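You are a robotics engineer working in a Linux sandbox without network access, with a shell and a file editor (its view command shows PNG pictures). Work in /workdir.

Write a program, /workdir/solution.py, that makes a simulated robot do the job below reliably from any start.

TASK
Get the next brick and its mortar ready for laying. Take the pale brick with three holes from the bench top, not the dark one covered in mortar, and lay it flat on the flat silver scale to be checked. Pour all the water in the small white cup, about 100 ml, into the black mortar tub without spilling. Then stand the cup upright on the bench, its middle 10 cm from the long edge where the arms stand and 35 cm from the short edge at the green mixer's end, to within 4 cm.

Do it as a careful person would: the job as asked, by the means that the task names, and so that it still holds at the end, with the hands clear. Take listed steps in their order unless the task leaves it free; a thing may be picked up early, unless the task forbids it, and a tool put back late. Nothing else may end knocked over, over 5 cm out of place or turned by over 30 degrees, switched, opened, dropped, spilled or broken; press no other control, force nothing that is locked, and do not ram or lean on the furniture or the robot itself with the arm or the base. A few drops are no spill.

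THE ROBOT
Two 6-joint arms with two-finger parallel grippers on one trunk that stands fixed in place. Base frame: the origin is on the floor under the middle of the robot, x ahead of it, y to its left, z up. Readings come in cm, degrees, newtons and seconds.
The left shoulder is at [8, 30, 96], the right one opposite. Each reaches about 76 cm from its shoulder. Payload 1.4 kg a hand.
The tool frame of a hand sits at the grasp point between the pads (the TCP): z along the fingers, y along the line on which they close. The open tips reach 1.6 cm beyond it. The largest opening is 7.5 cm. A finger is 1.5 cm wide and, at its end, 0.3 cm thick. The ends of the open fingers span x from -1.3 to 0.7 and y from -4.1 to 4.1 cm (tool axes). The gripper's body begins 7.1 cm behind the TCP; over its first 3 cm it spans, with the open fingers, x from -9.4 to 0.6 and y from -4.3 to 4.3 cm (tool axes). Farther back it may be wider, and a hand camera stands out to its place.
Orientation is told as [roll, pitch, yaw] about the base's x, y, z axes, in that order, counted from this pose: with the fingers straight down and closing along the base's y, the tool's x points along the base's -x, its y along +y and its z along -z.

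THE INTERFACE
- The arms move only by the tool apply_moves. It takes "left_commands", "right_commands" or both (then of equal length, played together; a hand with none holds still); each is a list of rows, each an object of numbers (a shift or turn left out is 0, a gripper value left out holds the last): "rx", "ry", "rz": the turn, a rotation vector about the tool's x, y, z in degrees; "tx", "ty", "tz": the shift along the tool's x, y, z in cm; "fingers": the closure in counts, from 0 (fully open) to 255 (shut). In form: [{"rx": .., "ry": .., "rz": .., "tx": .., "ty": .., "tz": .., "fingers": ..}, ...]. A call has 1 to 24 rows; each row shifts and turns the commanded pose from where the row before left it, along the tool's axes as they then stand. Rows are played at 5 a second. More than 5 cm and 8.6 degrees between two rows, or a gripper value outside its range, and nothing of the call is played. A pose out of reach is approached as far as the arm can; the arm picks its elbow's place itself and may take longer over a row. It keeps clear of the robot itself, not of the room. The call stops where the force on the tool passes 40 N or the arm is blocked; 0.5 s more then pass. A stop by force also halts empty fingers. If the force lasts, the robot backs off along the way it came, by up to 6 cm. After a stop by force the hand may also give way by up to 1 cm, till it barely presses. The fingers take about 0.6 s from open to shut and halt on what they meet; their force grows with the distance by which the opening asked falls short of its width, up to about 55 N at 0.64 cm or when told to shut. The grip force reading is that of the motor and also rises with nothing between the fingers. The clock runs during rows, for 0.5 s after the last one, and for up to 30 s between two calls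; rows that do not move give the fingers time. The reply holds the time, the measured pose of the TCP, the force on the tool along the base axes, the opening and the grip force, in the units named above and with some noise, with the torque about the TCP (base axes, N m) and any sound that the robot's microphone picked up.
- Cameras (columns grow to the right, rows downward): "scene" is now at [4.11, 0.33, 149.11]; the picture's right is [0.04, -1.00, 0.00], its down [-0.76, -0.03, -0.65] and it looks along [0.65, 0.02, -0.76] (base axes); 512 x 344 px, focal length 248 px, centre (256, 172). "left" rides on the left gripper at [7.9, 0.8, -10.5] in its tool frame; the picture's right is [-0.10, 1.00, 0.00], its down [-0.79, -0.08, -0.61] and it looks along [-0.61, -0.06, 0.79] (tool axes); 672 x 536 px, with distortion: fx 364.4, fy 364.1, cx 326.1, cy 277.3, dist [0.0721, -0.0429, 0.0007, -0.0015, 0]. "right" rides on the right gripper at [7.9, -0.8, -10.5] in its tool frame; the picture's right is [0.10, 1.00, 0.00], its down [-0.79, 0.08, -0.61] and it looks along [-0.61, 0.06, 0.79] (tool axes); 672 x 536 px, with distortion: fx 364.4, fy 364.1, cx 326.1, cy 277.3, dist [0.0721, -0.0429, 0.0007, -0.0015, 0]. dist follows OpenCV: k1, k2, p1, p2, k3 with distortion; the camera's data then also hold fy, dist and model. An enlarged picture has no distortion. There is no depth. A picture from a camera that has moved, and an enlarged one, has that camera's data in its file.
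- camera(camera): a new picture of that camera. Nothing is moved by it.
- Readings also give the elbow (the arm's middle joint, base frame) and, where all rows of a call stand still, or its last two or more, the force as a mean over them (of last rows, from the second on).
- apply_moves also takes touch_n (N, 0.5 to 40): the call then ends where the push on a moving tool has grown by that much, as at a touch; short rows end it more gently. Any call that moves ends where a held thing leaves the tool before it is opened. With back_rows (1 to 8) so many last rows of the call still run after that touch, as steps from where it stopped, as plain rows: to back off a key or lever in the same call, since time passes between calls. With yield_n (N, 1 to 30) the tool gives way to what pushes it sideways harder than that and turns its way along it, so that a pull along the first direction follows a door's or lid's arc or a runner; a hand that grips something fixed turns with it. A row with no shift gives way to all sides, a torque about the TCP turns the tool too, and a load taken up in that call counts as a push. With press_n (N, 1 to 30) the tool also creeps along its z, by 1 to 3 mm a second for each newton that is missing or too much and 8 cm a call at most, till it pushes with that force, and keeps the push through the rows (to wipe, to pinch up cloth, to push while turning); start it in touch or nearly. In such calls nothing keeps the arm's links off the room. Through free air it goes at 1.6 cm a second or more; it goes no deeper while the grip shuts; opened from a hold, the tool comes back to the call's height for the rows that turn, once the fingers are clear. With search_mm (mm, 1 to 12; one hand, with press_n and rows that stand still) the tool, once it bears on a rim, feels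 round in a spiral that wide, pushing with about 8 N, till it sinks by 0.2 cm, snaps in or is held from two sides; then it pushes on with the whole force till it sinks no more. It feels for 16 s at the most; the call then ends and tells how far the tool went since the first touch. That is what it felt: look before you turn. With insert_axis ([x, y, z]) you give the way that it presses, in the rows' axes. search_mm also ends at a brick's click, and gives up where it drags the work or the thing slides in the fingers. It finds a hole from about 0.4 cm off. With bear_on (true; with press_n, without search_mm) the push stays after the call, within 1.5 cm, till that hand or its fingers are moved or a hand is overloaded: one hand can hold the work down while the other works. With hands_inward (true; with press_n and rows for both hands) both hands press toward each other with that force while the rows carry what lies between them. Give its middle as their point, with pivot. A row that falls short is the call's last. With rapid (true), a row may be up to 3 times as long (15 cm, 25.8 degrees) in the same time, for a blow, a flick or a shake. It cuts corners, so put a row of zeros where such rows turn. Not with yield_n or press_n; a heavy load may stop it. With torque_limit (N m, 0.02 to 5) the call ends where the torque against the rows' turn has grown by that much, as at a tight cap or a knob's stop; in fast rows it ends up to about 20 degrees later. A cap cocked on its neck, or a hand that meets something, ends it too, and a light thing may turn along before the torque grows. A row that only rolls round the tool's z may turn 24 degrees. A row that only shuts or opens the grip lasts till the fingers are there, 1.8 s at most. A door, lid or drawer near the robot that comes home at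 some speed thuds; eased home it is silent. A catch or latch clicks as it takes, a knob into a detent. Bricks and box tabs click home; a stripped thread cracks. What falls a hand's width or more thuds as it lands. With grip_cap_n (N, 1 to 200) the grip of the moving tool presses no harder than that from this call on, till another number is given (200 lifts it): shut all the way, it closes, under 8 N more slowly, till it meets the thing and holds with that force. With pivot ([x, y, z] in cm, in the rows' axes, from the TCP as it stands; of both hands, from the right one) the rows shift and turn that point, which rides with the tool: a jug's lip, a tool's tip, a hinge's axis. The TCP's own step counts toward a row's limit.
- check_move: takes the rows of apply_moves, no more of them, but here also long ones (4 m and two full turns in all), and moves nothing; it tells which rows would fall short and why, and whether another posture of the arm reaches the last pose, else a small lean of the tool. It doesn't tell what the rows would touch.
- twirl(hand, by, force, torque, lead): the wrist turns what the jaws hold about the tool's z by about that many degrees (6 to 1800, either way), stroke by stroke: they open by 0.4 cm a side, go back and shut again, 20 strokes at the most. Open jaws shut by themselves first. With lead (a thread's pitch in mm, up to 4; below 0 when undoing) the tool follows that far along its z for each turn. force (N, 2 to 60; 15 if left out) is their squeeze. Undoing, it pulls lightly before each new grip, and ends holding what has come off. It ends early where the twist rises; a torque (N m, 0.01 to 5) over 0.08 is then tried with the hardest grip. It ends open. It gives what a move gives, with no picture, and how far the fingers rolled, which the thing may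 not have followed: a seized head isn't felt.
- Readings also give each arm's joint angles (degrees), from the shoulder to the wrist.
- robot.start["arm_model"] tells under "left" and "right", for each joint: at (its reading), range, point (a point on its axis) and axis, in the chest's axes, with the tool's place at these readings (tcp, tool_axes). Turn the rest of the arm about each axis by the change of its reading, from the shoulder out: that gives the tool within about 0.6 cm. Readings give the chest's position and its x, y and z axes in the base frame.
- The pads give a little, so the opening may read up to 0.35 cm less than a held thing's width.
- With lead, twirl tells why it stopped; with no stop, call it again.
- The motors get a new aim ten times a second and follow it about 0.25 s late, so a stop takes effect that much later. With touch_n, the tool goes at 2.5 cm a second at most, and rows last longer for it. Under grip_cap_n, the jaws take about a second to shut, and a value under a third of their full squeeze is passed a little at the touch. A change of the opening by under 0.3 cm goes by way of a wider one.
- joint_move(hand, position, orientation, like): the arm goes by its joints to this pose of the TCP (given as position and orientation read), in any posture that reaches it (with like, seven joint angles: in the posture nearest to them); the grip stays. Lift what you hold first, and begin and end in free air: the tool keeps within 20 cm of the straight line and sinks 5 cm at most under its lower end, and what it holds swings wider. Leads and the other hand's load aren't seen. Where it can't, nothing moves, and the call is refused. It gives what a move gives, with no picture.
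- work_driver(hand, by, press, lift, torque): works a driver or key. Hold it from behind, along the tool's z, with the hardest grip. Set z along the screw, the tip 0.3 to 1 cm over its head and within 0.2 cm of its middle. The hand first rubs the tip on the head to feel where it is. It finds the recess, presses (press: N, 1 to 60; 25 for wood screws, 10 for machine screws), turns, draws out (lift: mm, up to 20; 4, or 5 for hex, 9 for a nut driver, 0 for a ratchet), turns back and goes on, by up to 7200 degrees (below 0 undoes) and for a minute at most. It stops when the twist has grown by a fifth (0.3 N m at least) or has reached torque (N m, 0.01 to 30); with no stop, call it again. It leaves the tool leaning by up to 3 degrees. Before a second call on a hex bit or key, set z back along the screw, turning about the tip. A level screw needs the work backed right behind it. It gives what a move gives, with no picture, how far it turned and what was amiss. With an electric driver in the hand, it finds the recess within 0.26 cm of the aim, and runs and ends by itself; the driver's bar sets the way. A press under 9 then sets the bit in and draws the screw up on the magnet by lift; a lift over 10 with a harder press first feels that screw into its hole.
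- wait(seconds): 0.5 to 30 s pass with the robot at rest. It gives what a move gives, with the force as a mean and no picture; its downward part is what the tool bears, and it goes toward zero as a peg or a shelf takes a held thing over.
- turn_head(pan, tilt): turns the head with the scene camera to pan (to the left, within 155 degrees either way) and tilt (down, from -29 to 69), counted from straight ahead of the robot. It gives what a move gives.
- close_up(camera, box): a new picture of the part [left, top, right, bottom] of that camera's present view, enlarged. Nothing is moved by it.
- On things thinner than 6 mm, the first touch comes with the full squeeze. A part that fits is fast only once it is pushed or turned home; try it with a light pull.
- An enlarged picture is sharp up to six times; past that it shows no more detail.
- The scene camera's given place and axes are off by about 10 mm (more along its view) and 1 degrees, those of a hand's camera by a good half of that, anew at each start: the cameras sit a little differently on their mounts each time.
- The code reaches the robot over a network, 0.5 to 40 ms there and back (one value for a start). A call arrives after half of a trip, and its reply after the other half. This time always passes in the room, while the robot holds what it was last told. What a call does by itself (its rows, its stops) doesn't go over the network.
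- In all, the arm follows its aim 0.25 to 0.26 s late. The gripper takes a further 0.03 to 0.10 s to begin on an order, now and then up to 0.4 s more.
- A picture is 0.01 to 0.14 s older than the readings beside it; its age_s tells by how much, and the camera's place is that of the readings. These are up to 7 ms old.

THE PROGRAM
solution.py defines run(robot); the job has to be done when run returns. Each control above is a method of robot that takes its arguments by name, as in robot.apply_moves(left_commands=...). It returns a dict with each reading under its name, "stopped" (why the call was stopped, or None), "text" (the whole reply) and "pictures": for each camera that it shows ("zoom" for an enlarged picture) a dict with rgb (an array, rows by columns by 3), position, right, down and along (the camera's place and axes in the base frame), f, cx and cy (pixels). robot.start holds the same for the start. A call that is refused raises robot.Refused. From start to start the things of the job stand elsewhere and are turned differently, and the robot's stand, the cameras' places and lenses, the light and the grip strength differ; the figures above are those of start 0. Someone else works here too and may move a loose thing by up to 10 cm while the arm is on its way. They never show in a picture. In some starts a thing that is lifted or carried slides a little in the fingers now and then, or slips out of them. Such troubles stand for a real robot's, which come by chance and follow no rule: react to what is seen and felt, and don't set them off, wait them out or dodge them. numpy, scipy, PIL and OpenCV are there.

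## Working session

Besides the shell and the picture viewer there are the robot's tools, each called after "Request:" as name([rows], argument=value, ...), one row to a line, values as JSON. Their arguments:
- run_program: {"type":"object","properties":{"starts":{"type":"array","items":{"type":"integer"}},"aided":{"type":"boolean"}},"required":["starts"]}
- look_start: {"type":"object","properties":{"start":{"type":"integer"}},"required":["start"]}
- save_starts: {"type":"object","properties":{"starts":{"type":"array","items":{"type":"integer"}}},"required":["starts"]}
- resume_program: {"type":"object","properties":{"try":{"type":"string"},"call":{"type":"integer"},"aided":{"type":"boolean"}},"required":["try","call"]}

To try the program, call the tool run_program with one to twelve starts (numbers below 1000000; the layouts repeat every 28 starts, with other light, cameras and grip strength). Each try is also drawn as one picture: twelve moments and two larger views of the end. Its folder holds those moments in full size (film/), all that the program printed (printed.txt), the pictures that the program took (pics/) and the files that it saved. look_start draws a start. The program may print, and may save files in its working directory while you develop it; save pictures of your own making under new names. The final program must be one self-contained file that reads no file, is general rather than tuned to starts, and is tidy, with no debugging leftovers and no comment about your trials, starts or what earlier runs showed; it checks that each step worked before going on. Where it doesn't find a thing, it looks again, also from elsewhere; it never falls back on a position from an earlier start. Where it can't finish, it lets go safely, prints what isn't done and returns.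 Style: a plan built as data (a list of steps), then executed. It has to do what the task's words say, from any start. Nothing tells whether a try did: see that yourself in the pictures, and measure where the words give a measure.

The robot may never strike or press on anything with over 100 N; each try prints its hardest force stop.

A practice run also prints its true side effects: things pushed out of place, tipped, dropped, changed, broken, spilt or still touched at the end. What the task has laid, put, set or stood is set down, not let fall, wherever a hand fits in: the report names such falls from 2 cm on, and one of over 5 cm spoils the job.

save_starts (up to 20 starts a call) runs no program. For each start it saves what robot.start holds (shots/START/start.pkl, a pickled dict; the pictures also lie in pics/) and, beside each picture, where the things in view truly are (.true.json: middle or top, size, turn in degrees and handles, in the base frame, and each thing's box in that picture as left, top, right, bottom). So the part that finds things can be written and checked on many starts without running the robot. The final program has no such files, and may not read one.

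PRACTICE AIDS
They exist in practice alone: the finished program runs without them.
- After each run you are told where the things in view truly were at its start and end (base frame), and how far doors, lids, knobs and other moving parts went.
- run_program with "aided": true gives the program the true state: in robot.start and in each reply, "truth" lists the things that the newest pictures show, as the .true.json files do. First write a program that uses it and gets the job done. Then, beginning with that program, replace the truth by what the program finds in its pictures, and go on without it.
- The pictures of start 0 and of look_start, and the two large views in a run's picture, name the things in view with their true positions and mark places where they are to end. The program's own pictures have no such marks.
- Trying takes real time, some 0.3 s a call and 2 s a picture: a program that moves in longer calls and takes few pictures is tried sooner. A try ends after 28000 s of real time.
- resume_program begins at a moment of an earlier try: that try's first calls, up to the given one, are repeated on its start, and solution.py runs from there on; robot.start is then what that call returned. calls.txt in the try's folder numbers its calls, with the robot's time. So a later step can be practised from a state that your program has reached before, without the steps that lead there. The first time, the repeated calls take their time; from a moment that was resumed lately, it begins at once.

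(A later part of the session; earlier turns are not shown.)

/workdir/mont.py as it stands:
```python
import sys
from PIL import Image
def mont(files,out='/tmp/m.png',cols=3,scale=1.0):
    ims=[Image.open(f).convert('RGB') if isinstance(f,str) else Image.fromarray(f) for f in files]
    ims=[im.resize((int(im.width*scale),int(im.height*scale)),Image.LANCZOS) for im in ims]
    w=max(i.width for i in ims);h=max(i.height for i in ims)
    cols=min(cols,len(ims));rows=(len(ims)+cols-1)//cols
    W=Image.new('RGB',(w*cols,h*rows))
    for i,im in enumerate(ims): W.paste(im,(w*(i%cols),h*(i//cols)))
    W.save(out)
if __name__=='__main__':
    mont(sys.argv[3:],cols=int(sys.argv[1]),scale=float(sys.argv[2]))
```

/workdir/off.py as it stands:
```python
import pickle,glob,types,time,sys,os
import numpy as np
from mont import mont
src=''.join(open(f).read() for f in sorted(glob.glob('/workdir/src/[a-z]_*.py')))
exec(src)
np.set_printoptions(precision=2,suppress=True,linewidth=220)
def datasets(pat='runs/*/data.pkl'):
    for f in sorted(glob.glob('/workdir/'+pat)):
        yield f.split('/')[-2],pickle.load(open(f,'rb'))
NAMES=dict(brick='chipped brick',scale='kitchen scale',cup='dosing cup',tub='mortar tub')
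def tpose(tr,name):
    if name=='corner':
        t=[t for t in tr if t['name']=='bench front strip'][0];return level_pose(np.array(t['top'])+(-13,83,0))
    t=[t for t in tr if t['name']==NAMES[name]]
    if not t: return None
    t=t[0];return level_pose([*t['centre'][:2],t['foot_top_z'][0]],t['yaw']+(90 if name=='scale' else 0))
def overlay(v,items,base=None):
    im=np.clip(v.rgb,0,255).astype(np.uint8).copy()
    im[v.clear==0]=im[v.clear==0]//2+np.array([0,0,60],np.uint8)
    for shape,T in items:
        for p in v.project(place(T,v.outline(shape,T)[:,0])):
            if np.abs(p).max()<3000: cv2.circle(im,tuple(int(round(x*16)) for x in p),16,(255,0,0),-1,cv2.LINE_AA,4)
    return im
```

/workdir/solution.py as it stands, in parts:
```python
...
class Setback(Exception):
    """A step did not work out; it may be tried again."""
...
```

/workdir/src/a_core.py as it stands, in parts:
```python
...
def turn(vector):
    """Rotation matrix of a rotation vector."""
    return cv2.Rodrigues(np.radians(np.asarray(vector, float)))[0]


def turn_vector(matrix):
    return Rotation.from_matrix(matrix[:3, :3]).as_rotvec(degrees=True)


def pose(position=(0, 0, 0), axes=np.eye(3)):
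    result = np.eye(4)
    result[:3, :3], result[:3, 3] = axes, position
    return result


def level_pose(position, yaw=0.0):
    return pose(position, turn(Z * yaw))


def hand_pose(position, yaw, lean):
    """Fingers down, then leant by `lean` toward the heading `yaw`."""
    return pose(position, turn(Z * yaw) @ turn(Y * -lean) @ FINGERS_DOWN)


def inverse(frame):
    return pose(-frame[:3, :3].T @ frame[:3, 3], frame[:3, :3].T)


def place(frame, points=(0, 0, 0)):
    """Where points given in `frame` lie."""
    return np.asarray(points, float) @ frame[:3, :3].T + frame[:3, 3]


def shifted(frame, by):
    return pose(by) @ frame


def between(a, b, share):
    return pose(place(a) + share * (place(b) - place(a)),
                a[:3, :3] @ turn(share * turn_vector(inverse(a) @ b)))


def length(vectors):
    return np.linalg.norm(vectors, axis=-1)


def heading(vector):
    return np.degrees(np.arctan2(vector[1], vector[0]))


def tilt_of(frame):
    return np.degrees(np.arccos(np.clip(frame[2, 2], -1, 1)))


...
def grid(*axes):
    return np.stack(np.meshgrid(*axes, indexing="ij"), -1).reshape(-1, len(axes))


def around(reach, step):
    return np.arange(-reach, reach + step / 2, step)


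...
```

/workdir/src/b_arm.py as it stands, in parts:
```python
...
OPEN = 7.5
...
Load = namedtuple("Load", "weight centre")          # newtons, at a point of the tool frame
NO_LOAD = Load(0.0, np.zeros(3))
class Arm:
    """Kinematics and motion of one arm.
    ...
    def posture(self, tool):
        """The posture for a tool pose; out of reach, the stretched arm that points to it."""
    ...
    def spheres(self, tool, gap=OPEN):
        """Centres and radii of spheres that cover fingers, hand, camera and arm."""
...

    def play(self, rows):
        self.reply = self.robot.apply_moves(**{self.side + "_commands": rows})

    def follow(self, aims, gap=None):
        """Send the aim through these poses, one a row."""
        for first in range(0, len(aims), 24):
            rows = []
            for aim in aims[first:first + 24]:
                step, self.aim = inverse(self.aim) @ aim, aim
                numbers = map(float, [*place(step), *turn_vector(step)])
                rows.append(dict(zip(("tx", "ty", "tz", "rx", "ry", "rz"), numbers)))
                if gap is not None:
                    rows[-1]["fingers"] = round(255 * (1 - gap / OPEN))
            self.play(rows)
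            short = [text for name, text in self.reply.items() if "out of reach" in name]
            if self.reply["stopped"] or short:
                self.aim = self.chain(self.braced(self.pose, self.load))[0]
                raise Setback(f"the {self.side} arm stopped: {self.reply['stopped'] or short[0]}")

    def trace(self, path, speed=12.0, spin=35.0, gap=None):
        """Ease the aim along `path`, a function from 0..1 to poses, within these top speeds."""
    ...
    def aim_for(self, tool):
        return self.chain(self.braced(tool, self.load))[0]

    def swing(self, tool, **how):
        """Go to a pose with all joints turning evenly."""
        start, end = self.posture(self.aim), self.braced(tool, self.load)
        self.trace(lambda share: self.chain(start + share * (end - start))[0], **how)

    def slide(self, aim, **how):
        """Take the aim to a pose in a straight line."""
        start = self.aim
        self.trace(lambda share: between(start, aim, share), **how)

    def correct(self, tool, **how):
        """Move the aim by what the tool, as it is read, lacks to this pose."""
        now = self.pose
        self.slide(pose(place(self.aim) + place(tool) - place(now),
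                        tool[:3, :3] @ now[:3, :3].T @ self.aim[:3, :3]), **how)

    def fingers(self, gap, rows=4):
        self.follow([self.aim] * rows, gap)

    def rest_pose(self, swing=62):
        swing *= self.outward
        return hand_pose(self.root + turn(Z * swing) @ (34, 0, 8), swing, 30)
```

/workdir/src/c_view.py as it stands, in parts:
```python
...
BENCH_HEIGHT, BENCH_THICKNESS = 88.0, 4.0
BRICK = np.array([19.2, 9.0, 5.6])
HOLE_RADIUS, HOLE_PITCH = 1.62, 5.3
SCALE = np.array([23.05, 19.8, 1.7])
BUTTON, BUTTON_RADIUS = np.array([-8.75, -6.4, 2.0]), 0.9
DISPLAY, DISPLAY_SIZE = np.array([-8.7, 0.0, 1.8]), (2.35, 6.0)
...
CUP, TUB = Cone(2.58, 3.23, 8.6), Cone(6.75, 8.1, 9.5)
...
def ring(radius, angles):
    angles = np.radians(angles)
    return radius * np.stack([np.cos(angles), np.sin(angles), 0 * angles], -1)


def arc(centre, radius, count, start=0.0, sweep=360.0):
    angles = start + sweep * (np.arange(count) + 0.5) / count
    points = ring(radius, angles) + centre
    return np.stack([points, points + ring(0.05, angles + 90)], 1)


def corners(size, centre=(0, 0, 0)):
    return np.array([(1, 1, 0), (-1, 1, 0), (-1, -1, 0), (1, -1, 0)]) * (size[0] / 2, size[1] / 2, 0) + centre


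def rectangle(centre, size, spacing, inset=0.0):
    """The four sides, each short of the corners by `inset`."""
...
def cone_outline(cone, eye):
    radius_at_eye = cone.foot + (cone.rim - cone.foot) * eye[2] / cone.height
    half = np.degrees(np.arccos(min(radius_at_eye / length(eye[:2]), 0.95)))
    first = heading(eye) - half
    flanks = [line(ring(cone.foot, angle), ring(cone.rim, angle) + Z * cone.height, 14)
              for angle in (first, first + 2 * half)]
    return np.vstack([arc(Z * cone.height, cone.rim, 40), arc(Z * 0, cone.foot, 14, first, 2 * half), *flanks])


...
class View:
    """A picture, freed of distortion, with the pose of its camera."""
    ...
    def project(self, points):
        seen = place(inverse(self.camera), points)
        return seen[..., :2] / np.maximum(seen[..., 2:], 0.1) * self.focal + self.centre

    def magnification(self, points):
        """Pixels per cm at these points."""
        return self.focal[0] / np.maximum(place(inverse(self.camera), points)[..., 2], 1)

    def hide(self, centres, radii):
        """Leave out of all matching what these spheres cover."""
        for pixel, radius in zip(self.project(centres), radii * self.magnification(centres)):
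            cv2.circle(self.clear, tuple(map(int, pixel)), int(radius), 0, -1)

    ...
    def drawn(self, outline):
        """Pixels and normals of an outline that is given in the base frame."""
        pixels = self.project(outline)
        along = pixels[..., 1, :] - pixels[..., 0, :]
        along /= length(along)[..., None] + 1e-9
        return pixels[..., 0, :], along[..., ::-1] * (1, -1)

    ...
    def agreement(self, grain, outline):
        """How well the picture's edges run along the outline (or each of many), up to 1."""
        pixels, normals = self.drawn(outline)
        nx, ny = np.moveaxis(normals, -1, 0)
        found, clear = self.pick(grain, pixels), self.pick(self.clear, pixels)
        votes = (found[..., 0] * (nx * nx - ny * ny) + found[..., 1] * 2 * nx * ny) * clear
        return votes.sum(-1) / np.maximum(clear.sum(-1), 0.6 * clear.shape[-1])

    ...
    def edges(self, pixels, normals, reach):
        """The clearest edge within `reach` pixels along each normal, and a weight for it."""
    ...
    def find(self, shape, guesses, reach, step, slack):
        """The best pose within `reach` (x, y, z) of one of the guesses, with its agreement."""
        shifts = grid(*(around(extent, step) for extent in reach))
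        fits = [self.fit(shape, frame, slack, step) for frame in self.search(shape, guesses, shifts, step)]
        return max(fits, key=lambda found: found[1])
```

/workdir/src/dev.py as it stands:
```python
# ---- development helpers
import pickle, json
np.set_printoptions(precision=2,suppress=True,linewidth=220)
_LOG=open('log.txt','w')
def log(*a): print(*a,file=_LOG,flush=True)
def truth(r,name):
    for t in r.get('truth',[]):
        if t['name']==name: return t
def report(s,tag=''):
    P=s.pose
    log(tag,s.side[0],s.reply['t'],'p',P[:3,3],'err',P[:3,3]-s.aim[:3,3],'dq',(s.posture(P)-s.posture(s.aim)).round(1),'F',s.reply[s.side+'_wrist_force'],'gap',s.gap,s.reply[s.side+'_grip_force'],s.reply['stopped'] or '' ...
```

View /tmp/m.png

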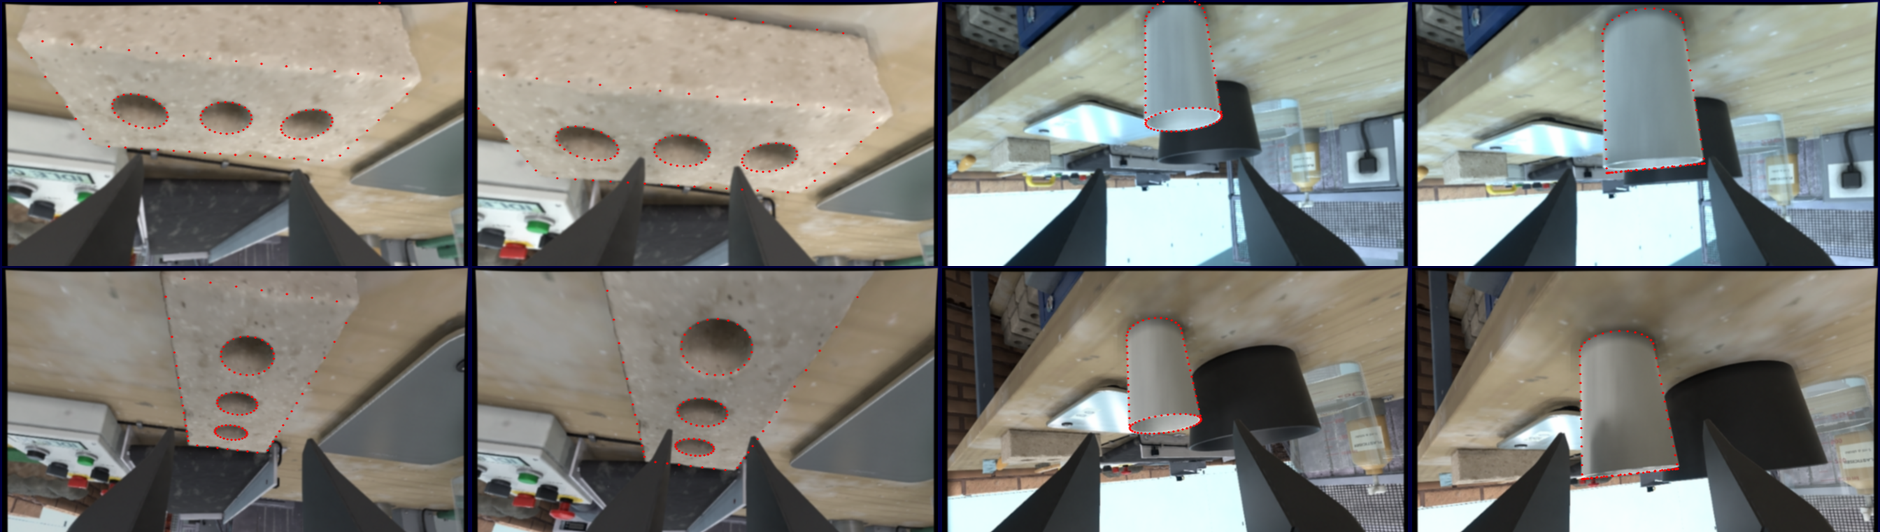

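```bash
cd /workdir; python3 - <<'E'
s=open('src/c_view.py').read()
s=s.replace("""    return np.vstack([arc(Z * cone.height, cone.rim, 40), arc(Z * 0, cone.foot, 14, first, 2 * half), *flanks])""",
"""    rim = arc(Z * cone.height, cone.rim, 40, first, 360 if eye[2] > cone.height else 2 * half)
    return np.vstack([rim, arc(Z * 0, cone.foot, 14, first, 2 * half), *flanks])""")
s=s.rstrip()+'''


class Head:
    """The scene camera, with the error of its mount once that is measured."""

    def __init__(self, robot, arms):
        self.robot, self.arms, self.mount = robot, arms, pose()
        self.wide = View(robot.start["pictures"]["scene"])
        self.angles = None

    def look(self, point, radius, angles=(-10, 50)):
        """An enlarged view of what lies within `radius` of a point, with the head at these angles."""
        if angles != self.angles:
            self.angles = pan, tilt = angles
            self.robot.turn_head(pan=pan, tilt=tilt)
            self.wide.camera[:3, :3] = turn(Z * pan) @ turn(Y * tilt) @ np.column_stack([-Y, -Z, X])
        size = self.wide.size
        half = np.minimum(radius * self.wide.magnification(point) * size / size[1], size / 2)
        middle = np.clip(self.wide.project(point), half, size - half)
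        box = [int(edge) for edge in (*(middle - half), *(middle + half))]
        view = View(self.robot.close_up(camera="scene", box=box)["pictures"]["zoom"])
        view.camera = view.camera @ self.mount
        for arm in self.arms:
            view.hide(*arm.spheres(arm.pose, arm.gap))
        return view

    def calibrate(self, sightings):
        """Find the mount with which all views agree on where the things stand on the bench.

        `sightings` lists (view, shape, pose). Returns the error that is left, in pixels.
        """
        frames = {shape: level_pose((*place(frame)[:2], BENCH_HEIGHT), heading(frame[:, 0]))
                  for _, shape, frame in sightings}
        marks = []
        for view, shape, frame in sightings:
            outline = view.outline(shape, frame)
            pixels, normals = view.drawn(place(frame, outline))
            marks.append((view, shape, outline[:, 0], normals, *view.edges(pixels, normals, 3)))

        def misfit(values):
            mount, gaps = pose(values[:3], turn(values[3:6])), [0.7 * values[:6]]
            moves = dict(zip(frames, values[6:].reshape(-1, 3)))
            for view, shape, points, normals, targets, weights in marks:
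                frame = frames[shape] @ level_pose((*moves[shape][:2], 0), moves[shape][2])
                points = place(view.camera @ inverse(view.camera @ mount) @ frame, points)
                gaps.append(weights * ((view.project(points) - targets) * normals).sum(1))
            return np.concatenate(gaps + [0.2 * values[8::3]])

        best = least_squares(misfit, np.zeros(6 + 3 * len(frames)), loss="soft_l1")
        error = np.sqrt(np.mean(best.fun**2))
        if error < 1:
            self.mount = self.mount @ pose(best.x[:3], turn(best.x[3:6]))
        return error


'''
open('src/c_view.py','w').write(s)
E
cat > src/d_plan.py <<'E'
# ------------------------------------------------------------------- choosing grips and ways
# `things` maps "brick", "scale", "cup", "tub" and "corner" to their poses.

CUP_PLACE = np.array([10.0, -35.0, 0.0])    # from the bench's corner
BRICK_WEIGHT = 15.0
BRICK_LIFT, CUP_LIFT = 4.0, 11.5
GRIP_HEIGHT, GRIP_LEAN = 5.6, 56.0          # of the hand on the cup
# The cup's tilt, and its lip's distance from the tub's middle and height over the tub's rim.
POUR = np.array([(32, 4.5, 9.0), (52, 3.5, 6.0), (90, 2.5, 5.0), (112, 2.0, 5.5)])

# tool: the tool's pose on the thing; way_out: in the tool frame; entry and width: of the jaws
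Grip = namedtuple("Grip", "name tool way_out entry width force load")


def brick_grip(quarter, side, lean):
    """One finger in the middle hole, the other in the next hole or on the long face."""
    on_web = quarter % 2 == 1
    width = HOLE_PITCH - 2 * HOLE_RADIUS if on_web else BRICK[1] / 2 - HOLE_RADIUS
    spot = (-0.3, side * (HOLE_RADIUS + width / 2), BRICK[2] - 0.5)
    tool = level_pose(Z * 0, 90 * quarter) @ hand_pose(spot, 0, lean)
    load = Load(BRICK_WEIGHT, place(inverse(tool), Z * BRICK[2] / 2))
    return Grip("brick", tool, turn(Y * min(lean, 20)) @ -Z, width + 2.2, width, 200, load)


def cup_grip():
    """From the side and above, across the cup's upper half."""
    return Grip("cup", hand_pose(Z * GRIP_HEIGHT, 0, GRIP_LEAN), -Z, OPEN, 6.0, 20, NO_LOAD)


def backed_off(frame, grip, distance):
    """The tool's pose that far before its grip on a thing."""
    return frame @ grip.tool @ pose(grip.way_out * distance)


def cup_lookout(frame):
    """From here the hand sees the cup, while all of it is higher than the things on the bench."""
    return frame @ hand_pose((-7.5, 0, 14), 0, 42)


def distance_to(points, frame, size, radius=0.0):
    """Signed distance to an upright block with rounded sides that reaches down without end."""
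    local = place(inverse(frame), points)
    beyond = abs(local[..., :2]) - np.array(size[:2]) / 2
    aside = length(np.maximum(beyond, 0)) + np.minimum(beyond.max(-1), 0) - radius
    both = np.stack([aside, local[..., 2] - size[2]], -1)
    return length(np.maximum(both, 0)) + np.minimum(both.max(-1), 0)


def clearance(things, centres, radii, ignore=()):
    """The least gap between these spheres and what is on the bench.

    The back of the bench and the mixer's corner count as taken.
    """
    corner = things["corner"]
    blocks = {"brick": (things["brick"], BRICK), "scale": (things["scale"], SCALE),
              "cup": (things["cup"], (0, 0, CUP.height), CUP.rim),
              "tub": (things["tub"], (0, 0, TUB.height), TUB.rim),
              "bench": (corner @ pose((50, -100, 0)), (100, 200, 0)),
              "back": (corner @ pose((80.5, -100, 0)), (100, 200, 9)),
              "jug": (corner @ pose((79.5, -40, 0)), (100, 80, 14.5)),
              "mixer": (corner @ pose((77, -13, 0)), (100, 26, 60))}
    return min((distance_to(centres, *block) - radii).min()
               for name, block in blocks.items() if name not in ignore)


def brick_spheres(frame):
    rim = np.vstack([corners(BRICK), *(side[:, 0] for side in rectangle(Z * 0, BRICK, 2.5))])
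    return place(frame, rim), 0.0


def cup_spheres(frame):
    return place(frame, np.vstack([ring(radius, around(180, 30)) + Z * height for radius, height in
                                   np.linspace((CUP.foot, 0), (CUP.rim, CUP.height), 5)])), 0.0


def lack(have, want):
    return max(0.0, want - have)


def carry_path(start, end, count=7):
    return [between(start, end, share) for share in np.linspace(0, 1, count)]


def brick_places(things):
    """Level places on the scale with their costs, the best first."""
    scale, places = things["scale"], []
    for x, y, yaw in grid(around(2, 1), around(2, 1), np.arange(0, 180, 10)):
        spot = level_pose((x, y, SCALE[2]), yaw)
        to_button = distance_to(BUTTON, spot, BRICK) - BUTTON_RADIUS
        room = clearance(things, *brick_spheres(scale @ spot), ignore=("brick", "scale", "bench", "back"))
        if to_button > 1.5 and room > -1:
            overhang = distance_to(place(spot, corners(BRICK)), pose(), SCALE).max()
            cost = (0.4 * (x * x + y * y) + lack(to_button, 2.5) + 2 * lack(room, 2.5) ** 2
                    + lack(-overhang, 0) + 0.5 * lack(distance_to(DISPLAY, spot, BRICK), 2))
            places.append((cost, scale @ spot))
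    return sorted(places, key=lambda option: option[0])


def brick_way_cost(things, arm, grip, start, end):
    """What speaks against carrying the brick like this; infinite where the arm cannot do it."""
    start, end = (shifted(frame, Z * (BENCH_HEIGHT + BRICK_LIFT - frame[2, 3])) for frame in (start, end))
    path = carry_path(start, end)
    if any(arm.leeway(frame @ grip.tool, grip.load) < 4 for frame in path[::-1]):
        return np.inf
    rooms = [clearance(things, *brick_spheres(frame), ignore=("brick", "scale", "bench")) for frame in path]
    return 3 * lack(min(rooms), min(2, rooms[0], rooms[-1])) ** 2 + length(turn_vector(inverse(start) @ end)) / 60


def best_brick_place(things, arm, grip, start, places, bound=np.inf):
    """The cheapest of the places that this grip can bring the brick to, as (cost, pose)."""
    best = (bound, None)
    for cost, spot in places:
        if cost >= best[0]:
            break
        spot = min((spot, spot @ level_pose(Z * 0, 180)),
                   key=lambda frame: abs(arm.posture(frame @ grip.tool)[5]))
        if min(arm.leeway(shifted(spot, Z * 2) @ grip.tool), arm.leeway(backed_off(spot, grip, 5))) > 4:
            cost += brick_way_cost(things, arm, grip, start, spot)
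            if cost < best[0]:
                best = (cost, spot)
    return best


def brick_grips(things, arms, lift=BRICK_LIFT):
    """The grips within reach as (cost, arm, grip), the best first."""
    brick, options = things["brick"], []
    for arm, quarter, side, lean in product(arms, range(4), (1, -1), range(8, 45, 4)):
        grip = brick_grip(quarter, side, lean)
        tools = [backed_off(brick, grip, 0), backed_off(brick, grip, 7)]
        if min(map(arm.leeway, tools)) < 12:
            continue
        leeway = arm.leeway(shifted(brick, Z * lift) @ grip.tool, grip.load)
        room = clearance(things, *arm.spheres(tools[0], grip.entry), ignore=("brick",))
        if leeway > 6 and room > 0.5:
            cost = ((lean - 20) / 8) ** 2 + lack(leeway, 25) / 4 + lack(room, 2) + (quarter % 2 == 0)
            options.append((cost, arm, grip))
    return sorted(options, key=lambda option: option[0])


def plan_brick(things, arms):
    """The best (cost, arm, grip, place) to bring the brick onto the scale in one go, or None."""
    best, places = None, brick_places(things)
    for cost, arm, grip in brick_grips(things, arms):
        bound = best[0] - cost if best else np.inf
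        more, spot = best_brick_place(things, arm, grip, things["brick"], places, bound)
        if spot is not None:
            best = (cost + more, arm, grip, spot)
    return best


def cup_side(things, arm, spot, lift=CUP_LIFT):
    """The cup's frame at a spot, turned to the side from which this hand best holds it, or None."""
    grip, options = cup_grip(), []
    for swerve in around(60, 10):
        frame = level_pose(spot, heading(spot - arm.root) + swerve)
        tools = [backed_off(frame, grip, 0), backed_off(frame, grip, 6.5), cup_lookout(frame),
                 shifted(frame, Z * lift) @ grip.tool]
        leeway = min(map(arm.leeway, tools))
        room = min(clearance(things, *arm.spheres(tool), ignore=("cup",)) for tool in tools)
        if leeway > 8 and room > 0.3:
            options.append((lack(leeway, 25) / 8 + lack(room, 2.5) ** 2 + abs(swerve) / 60, frame))
    return min(options, key=lambda option: option[0])[1] if options else None


def pouring_pose(tub, yaw, toward, tilt):
    """The cup, held from the heading `yaw` and tipped toward a heading, with its lip over the tub."""
    distance, height = (np.interp(tilt, POUR[:, 0], column) for column in POUR[:, 1:].T)
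    lip = level_pose(place(tub), toward) @ pose((-distance, 0, TUB.height + height), turn(Y * tilt))
    return lip @ level_pose((-CUP.rim, 0, -CUP.height), yaw - toward)


def plan_pour(things, arm, grip):
    """The best (cost, yaw, toward) for this hand, or None. The water leaves ahead of the fingers."""
    tub, options = things["tub"], []
    for swerve, aside in product(around(50, 10), (-75, -65, -55, -45, 45, 55, 65, 75)):
        yaw = heading(place(tub) - arm.root) + swerve
        cups = [pouring_pose(tub, yaw, yaw + aside, tilt) for tilt in np.linspace(*POUR[[0, -1], 0], 6)]
        leeway = min(arm.leeway(cup @ grip.tool) for cup in cups)
        if leeway < 3:
            continue
        room = min(min(clearance(things, *arm.spheres(cup @ grip.tool, grip.width), ignore=("cup",)),
                       clearance(things, *cup_spheres(cup), ignore=("cup", "tub"))) for cup in cups)
        if room > 0.5:
            cost = lack(leeway, 15) / 6 + lack(room, 3) ** 2 + abs(swerve) / 100 + abs(abs(aside) - 55) / 40
            options.append((cost, yaw, yaw + aside))
    return min(options, default=None)


E
cat > t5.py <<'E'
from off import *
rb=types.SimpleNamespace(start=pickle.load(open('shots/0/start.pkl','rb')));arms=[Arm(rb,s) for s in('left','right')]
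import json
def world(s):
    tr=json.load(open(f'shots/{s}/pics/000_scene.true.json'))['things'];return {k:tpose(tr,k) for k in [*NAMES,'corner']}
if __name__=='__main__':
  for s in range(14):
    th=world(s);t0=time.time();p=plan_brick(th,arms);out=f'{s}: '
    if p: c,a,g,sp=p;r=inverse(th['scale'])@sp;out+=f'{c:.1f} {a.side[0]} w{g.width:.1f} lean {180-tilt_of(g.tool):.0f} at {place(r)[:2].round()} {heading(r[:,0]):.0f}'
    out+=' %.1fs'%(time.time()-t0)
    for a in arms:
        pp=plan_pour(th,a,cup_grip())
        out+=f" | {a.side[0]} cup {int(cup_side(th,a,place(th['cup'])) is not None)} goal {int(cup_side(th,a,place(th['corner'],CUP_PLACE)) is not None)} pour "+('-' if pp is None else f'{pp[0]:.1f} yaw {pp[1]:.0f} d {pp[2]-pp[1]:.0f}')
    print(out,'%.1fs'%(time.time()-t0))
E
python3 t5.py
```

```text
0: 4.2 r w2.1 lean 32 at [0. 0.] 120 0.3s | l cup 1 goal 1 pour 0.5 yaw -38 d -55 | r cup 1 goal 0 pour - 0.7s
1: 2.3 r w2.1 lean 28 at [0. 0.] 90 0.3s | l cup 1 goal 1 pour 0.5 yaw -10 d 55 | r cup 1 goal 1 pour 2.7 yaw 23 d -65 0.7s
2: 1.6 r w2.1 lean 28 at [0. 0.] 90 0.3s | l cup 1 goal 1 pour - | r cup 1 goal 1 pour 1.2 yaw 40 d 55 0.7s
3: 3.0 r w2.1 lean 32 at [0. 0.] 90 0.3s | l cup 1 goal 1 pour 2.7 yaw -34 d -65 | r cup 1 goal 1 pour - 0.7s
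4: 6.9 r w2.1 lean 40 at [0. 0.] 90 0.4s | l cup 1 goal 1 pour 2.7 yaw -35 d -65 | r cup 1 goal 0 pour - 0.7s
5: 0.9 r w2.1 lean 24 at [0. 0.] 90 0.3s | l cup 1 goal 1 pour 0.5 yaw -41 d -55 | r cup 1 goal 1 pour - 0.7s
6: 6.8 r w2.9 lean 32 at [-1.  1.] 180 0.6s | l cup 1 goal 1 pour 0.5 yaw -36 d -55 | r cup 0 goal 0 pour - 0.9s
7: 4.1 r w2.1 lean 36 at [0. 0.] 90 0.3s | l cup 1 goal 1 pour 1.8 yaw -10 d 55 | r cup 1 goal 0 pour 2.7 yaw 22 d -65 0.7s
8: 1.3 r w2.1 lean 28 at [0. 0.] -90 0.3s | l cup 1 goal 1 pour - | r cup 1 goal 0 pour - 0.6s
9: 3.9 r w2.1 lean 32 at [0. 0.] -90 0.3s | l cup 1 goal 1 pour 2.7 yaw -33 d -65 | r cup 1 goal 0 pour - 0.7s
10: 13.3 r w2.9 lean 44 at [0. 0.] -100 0.5s | l cup 1 goal 1 pour 1.6 yaw 7 d 55 | r cup 1 goal 1 pour - 0.9s
11: 5.2 r w2.9 lean 32 at [1. 0.] -10 0.6s | l cup 1 goal 1 pour 1.6 yaw -1 d 55 | r cup 1 goal 0 pour - 0.9s
12: 1.8 r w2.1 lean 28 at [-1.  0.] -90 0.2s | l cup 1 goal 1 pour 2.3 yaw -2 d 55 | r cup 0 goal 0 pour - 0.5s
13: 6.4 r w2.9 lean 28 at [-1.  1.] 0 0.3s | l cup 1 goal 1 pour - | r cup 1 goal 1 pour 2.7 yaw 16 d -65 0.6s
```

```bash
cd /workdir; cat > t6.py <<'E'
from t5 import *
import off
a=arms[0]
for lean in (56,62):
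  off.GRIP_LEAN=lean;g=cup_grip()
  for d in (45,60,75,90):
    out=f'lean {lean} d {d}: '
    for tilt in (32,52,70,90,112):
        best=(0,0)
        for sw in around(60,10):
            for r in np.arange(80,45,-1):
                if r<=best[0]: break
                tub=level_pose((6+r,30,88))
                if a.leeway(pouring_pose(tub,sw,sw+d,tilt)@g.tool)>3: best=(r,sw);break
        out+=f' | {tilt}: r {best[0]} sw {best[1]:.0f}'
    print(out)
E
python3 t6.py
```

```text
lean 56 d 45:  | 32: r 58 sw 0 | 52: r 56 sw 30 | 70: r 58 sw 60 | 90: r 62 sw 60 | 112: r 63 sw 50
lean 56 d 60:  | 32: r 60 sw 0 | 52: r 61 sw 30 | 70: r 63 sw 40 | 90: r 68 sw 60 | 112: r 66 sw 30
lean 56 d 75:  | 32: r 62 sw -10 | 52: r 64 sw 10 | 70: r 67 sw 30 | 90: r 71 sw 50 | 112: r 0 sw 0
lean 56 d 90:  | 32: r 64 sw -10 | 52: r 67 sw 0 | 70: r 70 sw 20 | 90: r 72 sw 20 | 112: r 73 sw 20
lean 62 d 45:  | 32: r 61 sw 0 | 52: r 58 sw 20 | 70: r 58 sw 40 | 90: r 62 sw 60 | 112: r 63 sw 50
lean 62 d 60:  | 32: r 63 sw -10 | 52: r 62 sw 10 | 70: r 64 sw 40 | 90: r 68 sw 60 | 112: r 67 sw 30
lean 62 d 75:  | 32: r 65 sw -10 | 52: r 66 sw 10 | 70: r 68 sw 20 | 90: r 71 sw 30 | 112: r 65 sw -10
lean 62 d 90:  | 32: r 66 sw -20 | 52: r 69 sw 0 | 70: r 71 sw 10 | 90: r 73 sw 20 | 112: r 74 sw 20
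```

```bash
cd /workdir; sed -i 's/GRIP_HEIGHT, GRIP_LEAN = 5.6, 56.0 /GRIP_HEIGHT, GRIP_LEAN = 5.7, 60.0 /' src/d_plan.py
python3 - <<'E'
s=open('src/b_arm.py').read()
s=s.replace("""    def play(self, rows):
        self.reply = self.robot.apply_moves(**{self.side + "_commands": rows})

    def follow(self, aims, gap=None):""","""    def follow(self, aims, gap=None, **options):""")
s=s.replace("""            self.play(rows)
""","""            self.reply = self.robot.apply_moves(**{self.side + "_commands": rows}, **options)
""")
s=s.replace("""    def fingers(self, gap, rows=4):
        self.follow([self.aim] * rows, gap)""","""    def fingers(self, gap, rows=4, **options):
        self.follow([self.aim] * rows, gap, **options)""")
open('src/b_arm.py','w').write(s)
E
cat > src/e_job.py <<'E'
# ----------------------------------------------------------------------------------- the job

# yaws: the turns to try; step: of the search; sure: the least agreement that counts as seen
Kind = namedtuple("Kind", "shape yaws step sure")
KINDS = {"tub": Kind(tub_outline, [0], 1.0, 0.62),
         "scale": Kind(scale_outline, range(0, 360, 6), 1.0, 0.62),
         "brick": Kind(brick_outline, range(0, 180, 10), 0.7, 0.66),
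         "cup": Kind(cup_outline, [0], 0.6, 0.66),
         "corner": Kind(corner_outline, range(-12, 13, 3), 1.0, 0.72)}
Hold = namedtuple("Hold", "arm grip origin")


class Job:
    """What is known of the bench, and the steps of the work."""

    def __init__(self, robot):
        self.robot = robot
        self.arms = [Arm(robot, "left"), Arm(robot, "right")]
        self.head = Head(robot, self.arms)
        self.things, self.mounts = {}, {}
        self.hold, self.poured = None, False

    # ---- looking

    def spot(self, view, name, middle, reach):
        """The best match for a thing that stands within reach of a point, with its agreement."""
        kind = KINDS[name]
        guesses = [level_pose((*middle[:2], BENCH_HEIGHT), yaw) for yaw in kind.yaws]
        slack = (2, 2, 0 if name == "corner" else 1.5, 0, 0, 10 if len(guesses) > 1 else 0)
        return view.find(kind.shape, guesses, (reach, reach, 0), kind.step, slack)

    def sweep(self, names):
        """Search the bench for these things; returns the best view of each."""
        best = {}
        for angles, ys in (((-10, 50), (15, -15, -45)), ((-35, 48), (-30, -60, -85)), ((25, 48), (0, 30, 55))):
            for y in ys:
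                missing = [name for name in names if name not in best or best[name][0] < KINDS[name].sure + 0.12]
                if not missing:
                    break
                middle = (52, y, BENCH_HEIGHT + 3)
                view = self.head.look(middle, 22, angles)
                for name in missing:
                    frame, score = self.spot(view, name, middle, 21)
                    if score > max(KINDS[name].sure, best.get(name, [0])[0]):
                        best[name], self.things[name] = (score, view), frame
            if len(best) == len(names):
                return {name: view for name, (_, view) in best.items()}
        raise Setback("cannot see the " + " or the ".join(name for name in names if name not in best))

    def survey(self):
        views = self.sweep(["tub", "scale", "brick", "cup"])
        sightings = [(view, KINDS[name].shape, self.things[name]) for name, view in views.items()]
        middle = np.mean([place(self.things[name]) for name in views], axis=0) + Z * 3
        for angles in ((-35, 66), (-30, 34), (22, 66), (25, 40)):
            view = self.head.look(middle, 24, angles)
            for name in views:
                kind = KINDS[name]
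                frame, score = view.find(kind.shape, [self.things[name]], (5, 5, 0), kind.step, (2, 2, 1.5, 1, 1, 3))
                if score > kind.sure:
                    sightings.append((view, kind.shape, frame))
        if self.head.calibrate(sightings) > 1:
            raise Setback("the views of the bench do not agree")
        self.find_corner()
        self.locate(*views)

    def find_corner(self):
        for angles, y in (((25, 40), 55), ((45, 45), 75), ((15, 60), 35)):
            view = self.head.look((46, y, BENCH_HEIGHT), 30, angles)
            frame, score = self.spot(view, "corner", (38, y + 5), 26)
            if score > KINDS["corner"].sure:
                self.things["corner"] = frame
                return
        raise Setback("cannot see the bench's corner")

    def glance(self, name, view=None):
        """Look for a thing near where it was; if it is seen, note where it is."""
        kind, old = KINDS[name], self.things[name]
        view = view or self.head.look(place(old) + Z * 3, 20)
        frame, score = self.spot(view, name, place(old), 13)
        if score < kind.sure:
            return False
        if name != "brick":
            frame = shifted(frame, (place(frame) - place(view.camera)) * (frame[2, 3] - BENCH_HEIGHT) / (view.camera[2, 3] - frame[2, 3]))
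            frame = view.fit(kind.shape, frame, (1, 1, 0, 0, 0, 3 if len(kind.yaws) > 1 else 0), 0.4)[0]
        self.things[name] = frame
        return True

    def locate(self, *names):
        lost = [name for name in names if not self.glance(name)]
        if lost:
            self.sweep(lost)

    def hand_view(self, arm):
        """A picture from the hand; the first also shows, by the open fingers, how its camera sits."""
        view, tool = View(self.robot.camera(camera=arm.side)["pictures"][arm.side]), arm.pose
        if arm not in self.mounts:
            frame, score = view.find(fingers_outline, [tool], (2, 2, 2), 0.25, (0.6, 0.6, 0.6, 0.5, 0.5, 0.5))
            if score < 0.55:
                raise Setback(f"the {arm.side} camera does not see its fingers")
            self.mounts[arm] = inverse(frame) @ view.camera
        view.camera = tool @ self.mounts[arm]
        return view

    def sight(self, arm, name, frame, first=False):
        """Where the hand's camera sees a thing, as the arm's own readings would have it."""
        view, tool, shape = self.hand_view(arm), arm.pose, KINDS[name].shape
        spin = name == "brick"
        if first:
            guesses = [tool @ pose(axes=turn(skew)) @ inverse(tool) @ frame for skew in grid(*[around(4, 4)] * 3)]
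            seen, score = view.find(shape, guesses, (2, 2, 1), 0.5, (1, 1, 1, 4, 4, 4 * spin))
        else:
            seen, score = view.find(shape, [frame], (1.2, 1.2, 1.2), 0.3, (1, 1, 1, 0.7, 0.7, 0.7 * spin))
        if score < 0.5:
            raise Setback(f"the {name} is not before the hand")
        return seen if spin else seen @ level_pose(Z * 0, heading((inverse(seen) @ frame)[:, 0]))

    # ---- moving

    def rest(self, arm):
        if arm.pose[2, 3] < BENCH_HEIGHT + 12:
            yaw = heading(-arm.pose[:, 0] + arm.pose[:, 2])
            arm.slide(hand_pose((*place(arm.pose)[:2], BENCH_HEIGHT + 14), yaw, 8), speed=20)
        arm.swing(arm.rest_pose(), speed=22, spin=40, gap=OPEN)

    def clear_view(self):
        for arm in self.arms:
            self.rest(arm)

    def home_in(self, arm, grip, frame, distance):
        """Bring the hand, by what its camera sees, to that distance before its grip."""
        arm.slide(backed_off(frame, grip, distance), speed=8, gap=grip.entry)
        for _ in range(4):
            frame = self.sight(arm, grip.name, frame)
            miss = place(inverse(backed_off(frame, grip, distance)) @ arm.pose)
            if abs(miss[1]) < 0.2 and length(np.cross(miss, grip.way_out)) < 0.35:
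                break
            arm.correct(backed_off(frame, grip, distance), speed=4)
        return frame

    def take_brick(self):
        plan = plan_brick(self.things, self.arms)
        _, arm, grip, _ = plan
        brick = self.things["brick"]
        arm.swing(backed_off(brick, grip, 7.5), speed=20)
        brick = self.sight(arm, "brick", brick, first=True)
        brick = self.home_in(arm, grip, brick, 3.2)
        for distance in (1.5, 0.3, -0.3):
            arm.correct(backed_off(brick, grip, distance), speed=3)
        brick = self.sight(arm, "brick", brick)
        arm.fingers(0, grip_cap_n=grip.force)
        grip = grip._replace(tool=inverse(brick) @ arm.pose)
        self.hold = Hold(arm, grip, brick)
        arm.load = grip.load
        arm.swing(shifted(brick, Z * BRICK_LIFT) @ grip.tool, speed=5)
        self.sight(arm, "brick", arm.pose @ inverse(grip.tool), first=True)
        arm.correct(shifted(brick, Z * BRICK_LIFT) @ grip.tool, speed=3)

    def lay_brick(self):
        arm, grip, origin = self.hold
        grip = grip._replace(tool=inverse(self.things["brick"]) @ origin @ grip.tool)
        start = self.things["brick"]
        _, spot = best_brick_place(self.things, arm, grip, start, brick_places(self.things))
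        a, b = (shifted(frame, Z * (BENCH_HEIGHT + BRICK_LIFT - frame[2, 3])) for frame in (start, spot))
        arm.trace(lambda share: arm.aim_for(between(a, b, share) @ grip.tool), speed=8, spin=20)
        self.sight(arm, "brick", arm.pose @ inverse(self.hold.grip.tool), first=True)
        self.glance("scale")
        arm.swing(spot @ grip.tool, speed=3)
        arm.load = NO_LOAD
        arm.swing(spot @ grip.tool, speed=4)
        arm.fingers(grip.entry)
        self.hold = None
        arm.slide(arm.aim @ pose(grip.way_out * 5), speed=6)
        arm.swing(arm.rest_pose(), speed=22, spin=40, gap=OPEN)
        self.locate("brick")

    def take_cup(self):
        self.locate("cup", "tub")
        grip = cup_grip()
        arm = self.arms[0]
        cup = cup_side(self.things, arm, place(self.things["cup"]))
        self.things["cup"] = cup
        arm.swing(cup_lookout(cup), speed=20)
        cup = self.sight(arm, "cup", cup, first=True)
        cup = self.home_in(arm, grip, cup, 6.5)
        cup = self.home_in(arm, grip, cup, 2.8)
        arm.correct(backed_off(cup, grip, 0), speed=4)
        arm.correct(backed_off(cup, grip, 0), speed=4)
        arm.fingers(0, 7, grip_cap_n=grip.force)
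        cup = self.sight(arm, "cup", cup)
        self.hold = Hold(arm, grip._replace(tool=inverse(cup) @ arm.pose), cup)
        arm.slide(shifted(arm.aim, Z * CUP_LIFT), speed=7)
        self.sight(arm, "cup", arm.pose @ inverse(self.hold.grip.tool))

    def pour(self):
        arm, grip, origin = self.hold
        grip = grip._replace(tool=inverse(level_pose(place(origin), heading(origin[:, 0]))) @ origin @ grip.tool)
        self.glance("tub")
        _, yaw, toward = plan_pour(self.things, arm, grip)
        tub = self.things["tub"]

        def tip(a, b, spin):
            arm.trace(lambda share: pouring_pose(tub, yaw, toward, a + share * (b - a)) @ grip.tool, speed=8, spin=spin)
        above = arm.aim
        arm.slide(pouring_pose(tub, yaw, toward, 32) @ grip.tool, speed=8, spin=18)
        self.glance("tub")
        for a, b in ((32, 50), (50, 65), (65, 80), (80, 95), (95, 112)):
            tip(a, b, 8)
            self.head.look(place(tub) + Z * 12, 16)
            self.hand_view(arm)
        tip(112, 32, 30)
        arm.slide(above, speed=12)

    def stand_cup(self):
        arm, grip, origin = self.hold
        grip = grip._replace(tool=inverse(self.things["cup"]) @ origin @ grip.tool)
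        spot = cup_side(self.things, arm, place(self.things["corner"], CUP_PLACE))
        arm.slide(shifted(spot, Z * CUP_LIFT) @ grip.tool)
        arm.slide(shifted(spot, Z * 2) @ grip.tool)
        for _ in range(4):
            arm.slide(shifted(arm.aim, -Z), speed=3)
        arm.fingers(OPEN)
        arm.slide(arm.aim @ pose(grip.way_out * 6.5), speed=6)
        arm.slide(cup_lookout(spot))
        self.rest(arm)
        self.locate("cup")


E
cat >> src/dev.py <<'E'
import time
_N=dict(brick='chipped brick',scale='kitchen scale',cup='dosing cup',tub='mortar tub')
def _tr(r,name):
    t=truth(r,_N[name]) if name in _N else None
    return '' if t is None else f"TRUE {name} {t['centre']} yaw {t['yaw']} tilt {t['tilt']} z {t['foot_top_z']}"
def _ps(T): return f"{place(T)} yaw {heading(T[:,0]):.1f} up {np.degrees(T[:2,2]).round(1)}"
def _wrap(cls,name,after):
    old=getattr(cls,name)
    def new(self,*a,**k):
        try: r=old(self,*a,**k)
        except Setback as e:
            after(self,e,*a,**k);raise
        after(self,r,*a,**k);return r
    setattr(cls,name,new)
_J={}
_wrap(Job,'__init__',lambda s,r,*a:_J.update(job=s))
def _fol(s,r,*a,**k):
    report(s,'   mv');h=_J['job'].hold if 'job' in _J else None
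    if h and h.arm is s and 'truth' in s.reply: log('        ',_tr(s.reply,h.grip.name))
_wrap(Arm,'follow',_fol)
_wrap(View,'find',lambda s,r,shape,*a,**k:log('  find',shape.__name__[:-8],'%.2f'%r[1],_ps(r[0])) if r[1]>.45 or len(_J['job'].things)>4 else None)
_wrap(Head,'calibrate',lambda s,r,x:log('calib',len(x),r,place(s.mount),turn_vector(s.mount)))
_wrap(Job,'sight',lambda s,r,arm,name,*a,**k:log('  tool in thing',place(inverse(r)@arm.pose),'lean %.1f roll %.1f'%(180-tilt_of(inverse(r)@arm.pose),np.degrees((inverse(r)@arm.pose)[2,1]))) if not isinstance(r,Exception) else None)
E
cat > exp.py <<'E'
def run(robot):
    j=Job(robot)
    for f in (j.clear_view,j.survey,j.take_brick,j.lay_brick,j.take_cup,j.pour,j.stand_cup):
        log('==',f.__name__);f()
E
cat src/[a-e]_*.py src/dev.py exp.py > solution.py
```

```text
(no output)
```

Request:
run_program(starts=[0], aided=true)

```text
start 0: the program crashed; ended at 105 s after 62 calls; force stops 0; side effects: mortar tub was pushed out of place; scale was pushed out of place; dosing cup is still touched; picture: runs/007_start0/film.png
truly, at the start (base frame, cm): chipped brick middle [58.9, -31.5, 90.8], turned 114.0 degrees; kitchen scale middle [56.0, -7.4, 88.9], turned -90.0 degrees; dosing cup middle [43.6, 12.2, 92.3], turned -92.0 degrees; mortar tub middle [60.0, 12.6, 92.8], turned -90.0 degrees; bench front strip top [50.5, -28.0, 88.0], turned -90.0 degrees; kitchen scale tare button middle [47.3, -13.9, 89.9], slid to -0.0 (shut 0.0, open 0.2); top tool chest drawer middle [55.2, 11.5, 64.6], slid to 0.0 (shut 0.0, open 37.5); measuring jug middle [73.0, 20.6, 95.2], turned 90.0 degrees
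truly, at the end (base frame, cm): chipped brick middle [54.4, -11.0, 90.8], turned 118.0 degrees; kitchen scale middle [56.2, 9.5, 88.9], turned -100.0 degrees; dosing cup middle [43.3, 13.7, 101.1], turned -74.0 degrees; mortar tub middle [60.3, 25.9, 92.8], turned -87.0 degrees; bench front strip top [50.5, -28.0, 88.0], turned -90.0 degrees; kitchen scale tare button middle [46.5, 4.6, 89.9], slid to -0.0 (shut 0.0, open 0.2); measuring jug middle [73.1, 20.6, 95.2], turned 90.0 degrees; gauging trowel middle [48.0, -80.5, 90.8], turned -90.0 degrees; top tool chest drawer middle [55.2, 11.5, 64.6], slid to 0.0 (shut 0.0, open 37.5); mixer switch middle [71.6, 41.0, 115.7], turned to -60.0 degrees (shut -60.0, open 60.0)
truly, parts that move: kitchen scale tare button slides from 0 (shut) to 2 (open) mm: -0 at the start, -0 to -0 on the way, -0 at the end; top tool chest drawer slides from 0 (shut) to 375 (open) mm: 0 at the start, 0 to 0 on the way, 0 at the end; mixer switch turns from -60 (shut) to 60 (open) degrees: -60 at the start, -60 to -60 on the way, -60 at the end; belt start button slides from 0 (shut) to 4 (open) mm: -0 at the start, -0 to -0 on the way, -0 at the end; belt direction switch turns from -35 (shut) to 35 (open) degrees: -35 at the start, -35 to -35 on the way, -35 at the end; belt stop button slides from 0 (shut) to 4 (open) mm: -0 at the start, -0 to -0 on the way, -0 at the end; emergency stop slides from 0 (shut) to 7 (open) mm: 0 at the start, 0 to 0 on the way, 0 at the end; belt speed switch turns from -35 (shut) to 35 (open) degrees: -35 at the start, -35 to -35 on the way, -35 at the end
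Traceback (most recent call last):
  File "solution.py", line 973, in run
    log('==',f.__name__);f()
                         ~^^
  File "solution.py", line 900, in take_cup
    self.sight(arm, "cup", arm.pose @ inverse(self.hold.grip.tool))
    ~~~~~~~~~~^^^^^^^^^^^^^^^^^^^^^^^^^^^^^^^^^^^^^^^^^^^^^^^^^^^^^
  File "solution.py", line 956, in new
    try: r=old(self,*a,**k)
           ~~~^^^^^^^^^^^^^
  File "solution.py", line 822, in sight
    raise Setback(f"the {name} is not before the hand")
<run_path>.Setback: the cup is not before the hand
```

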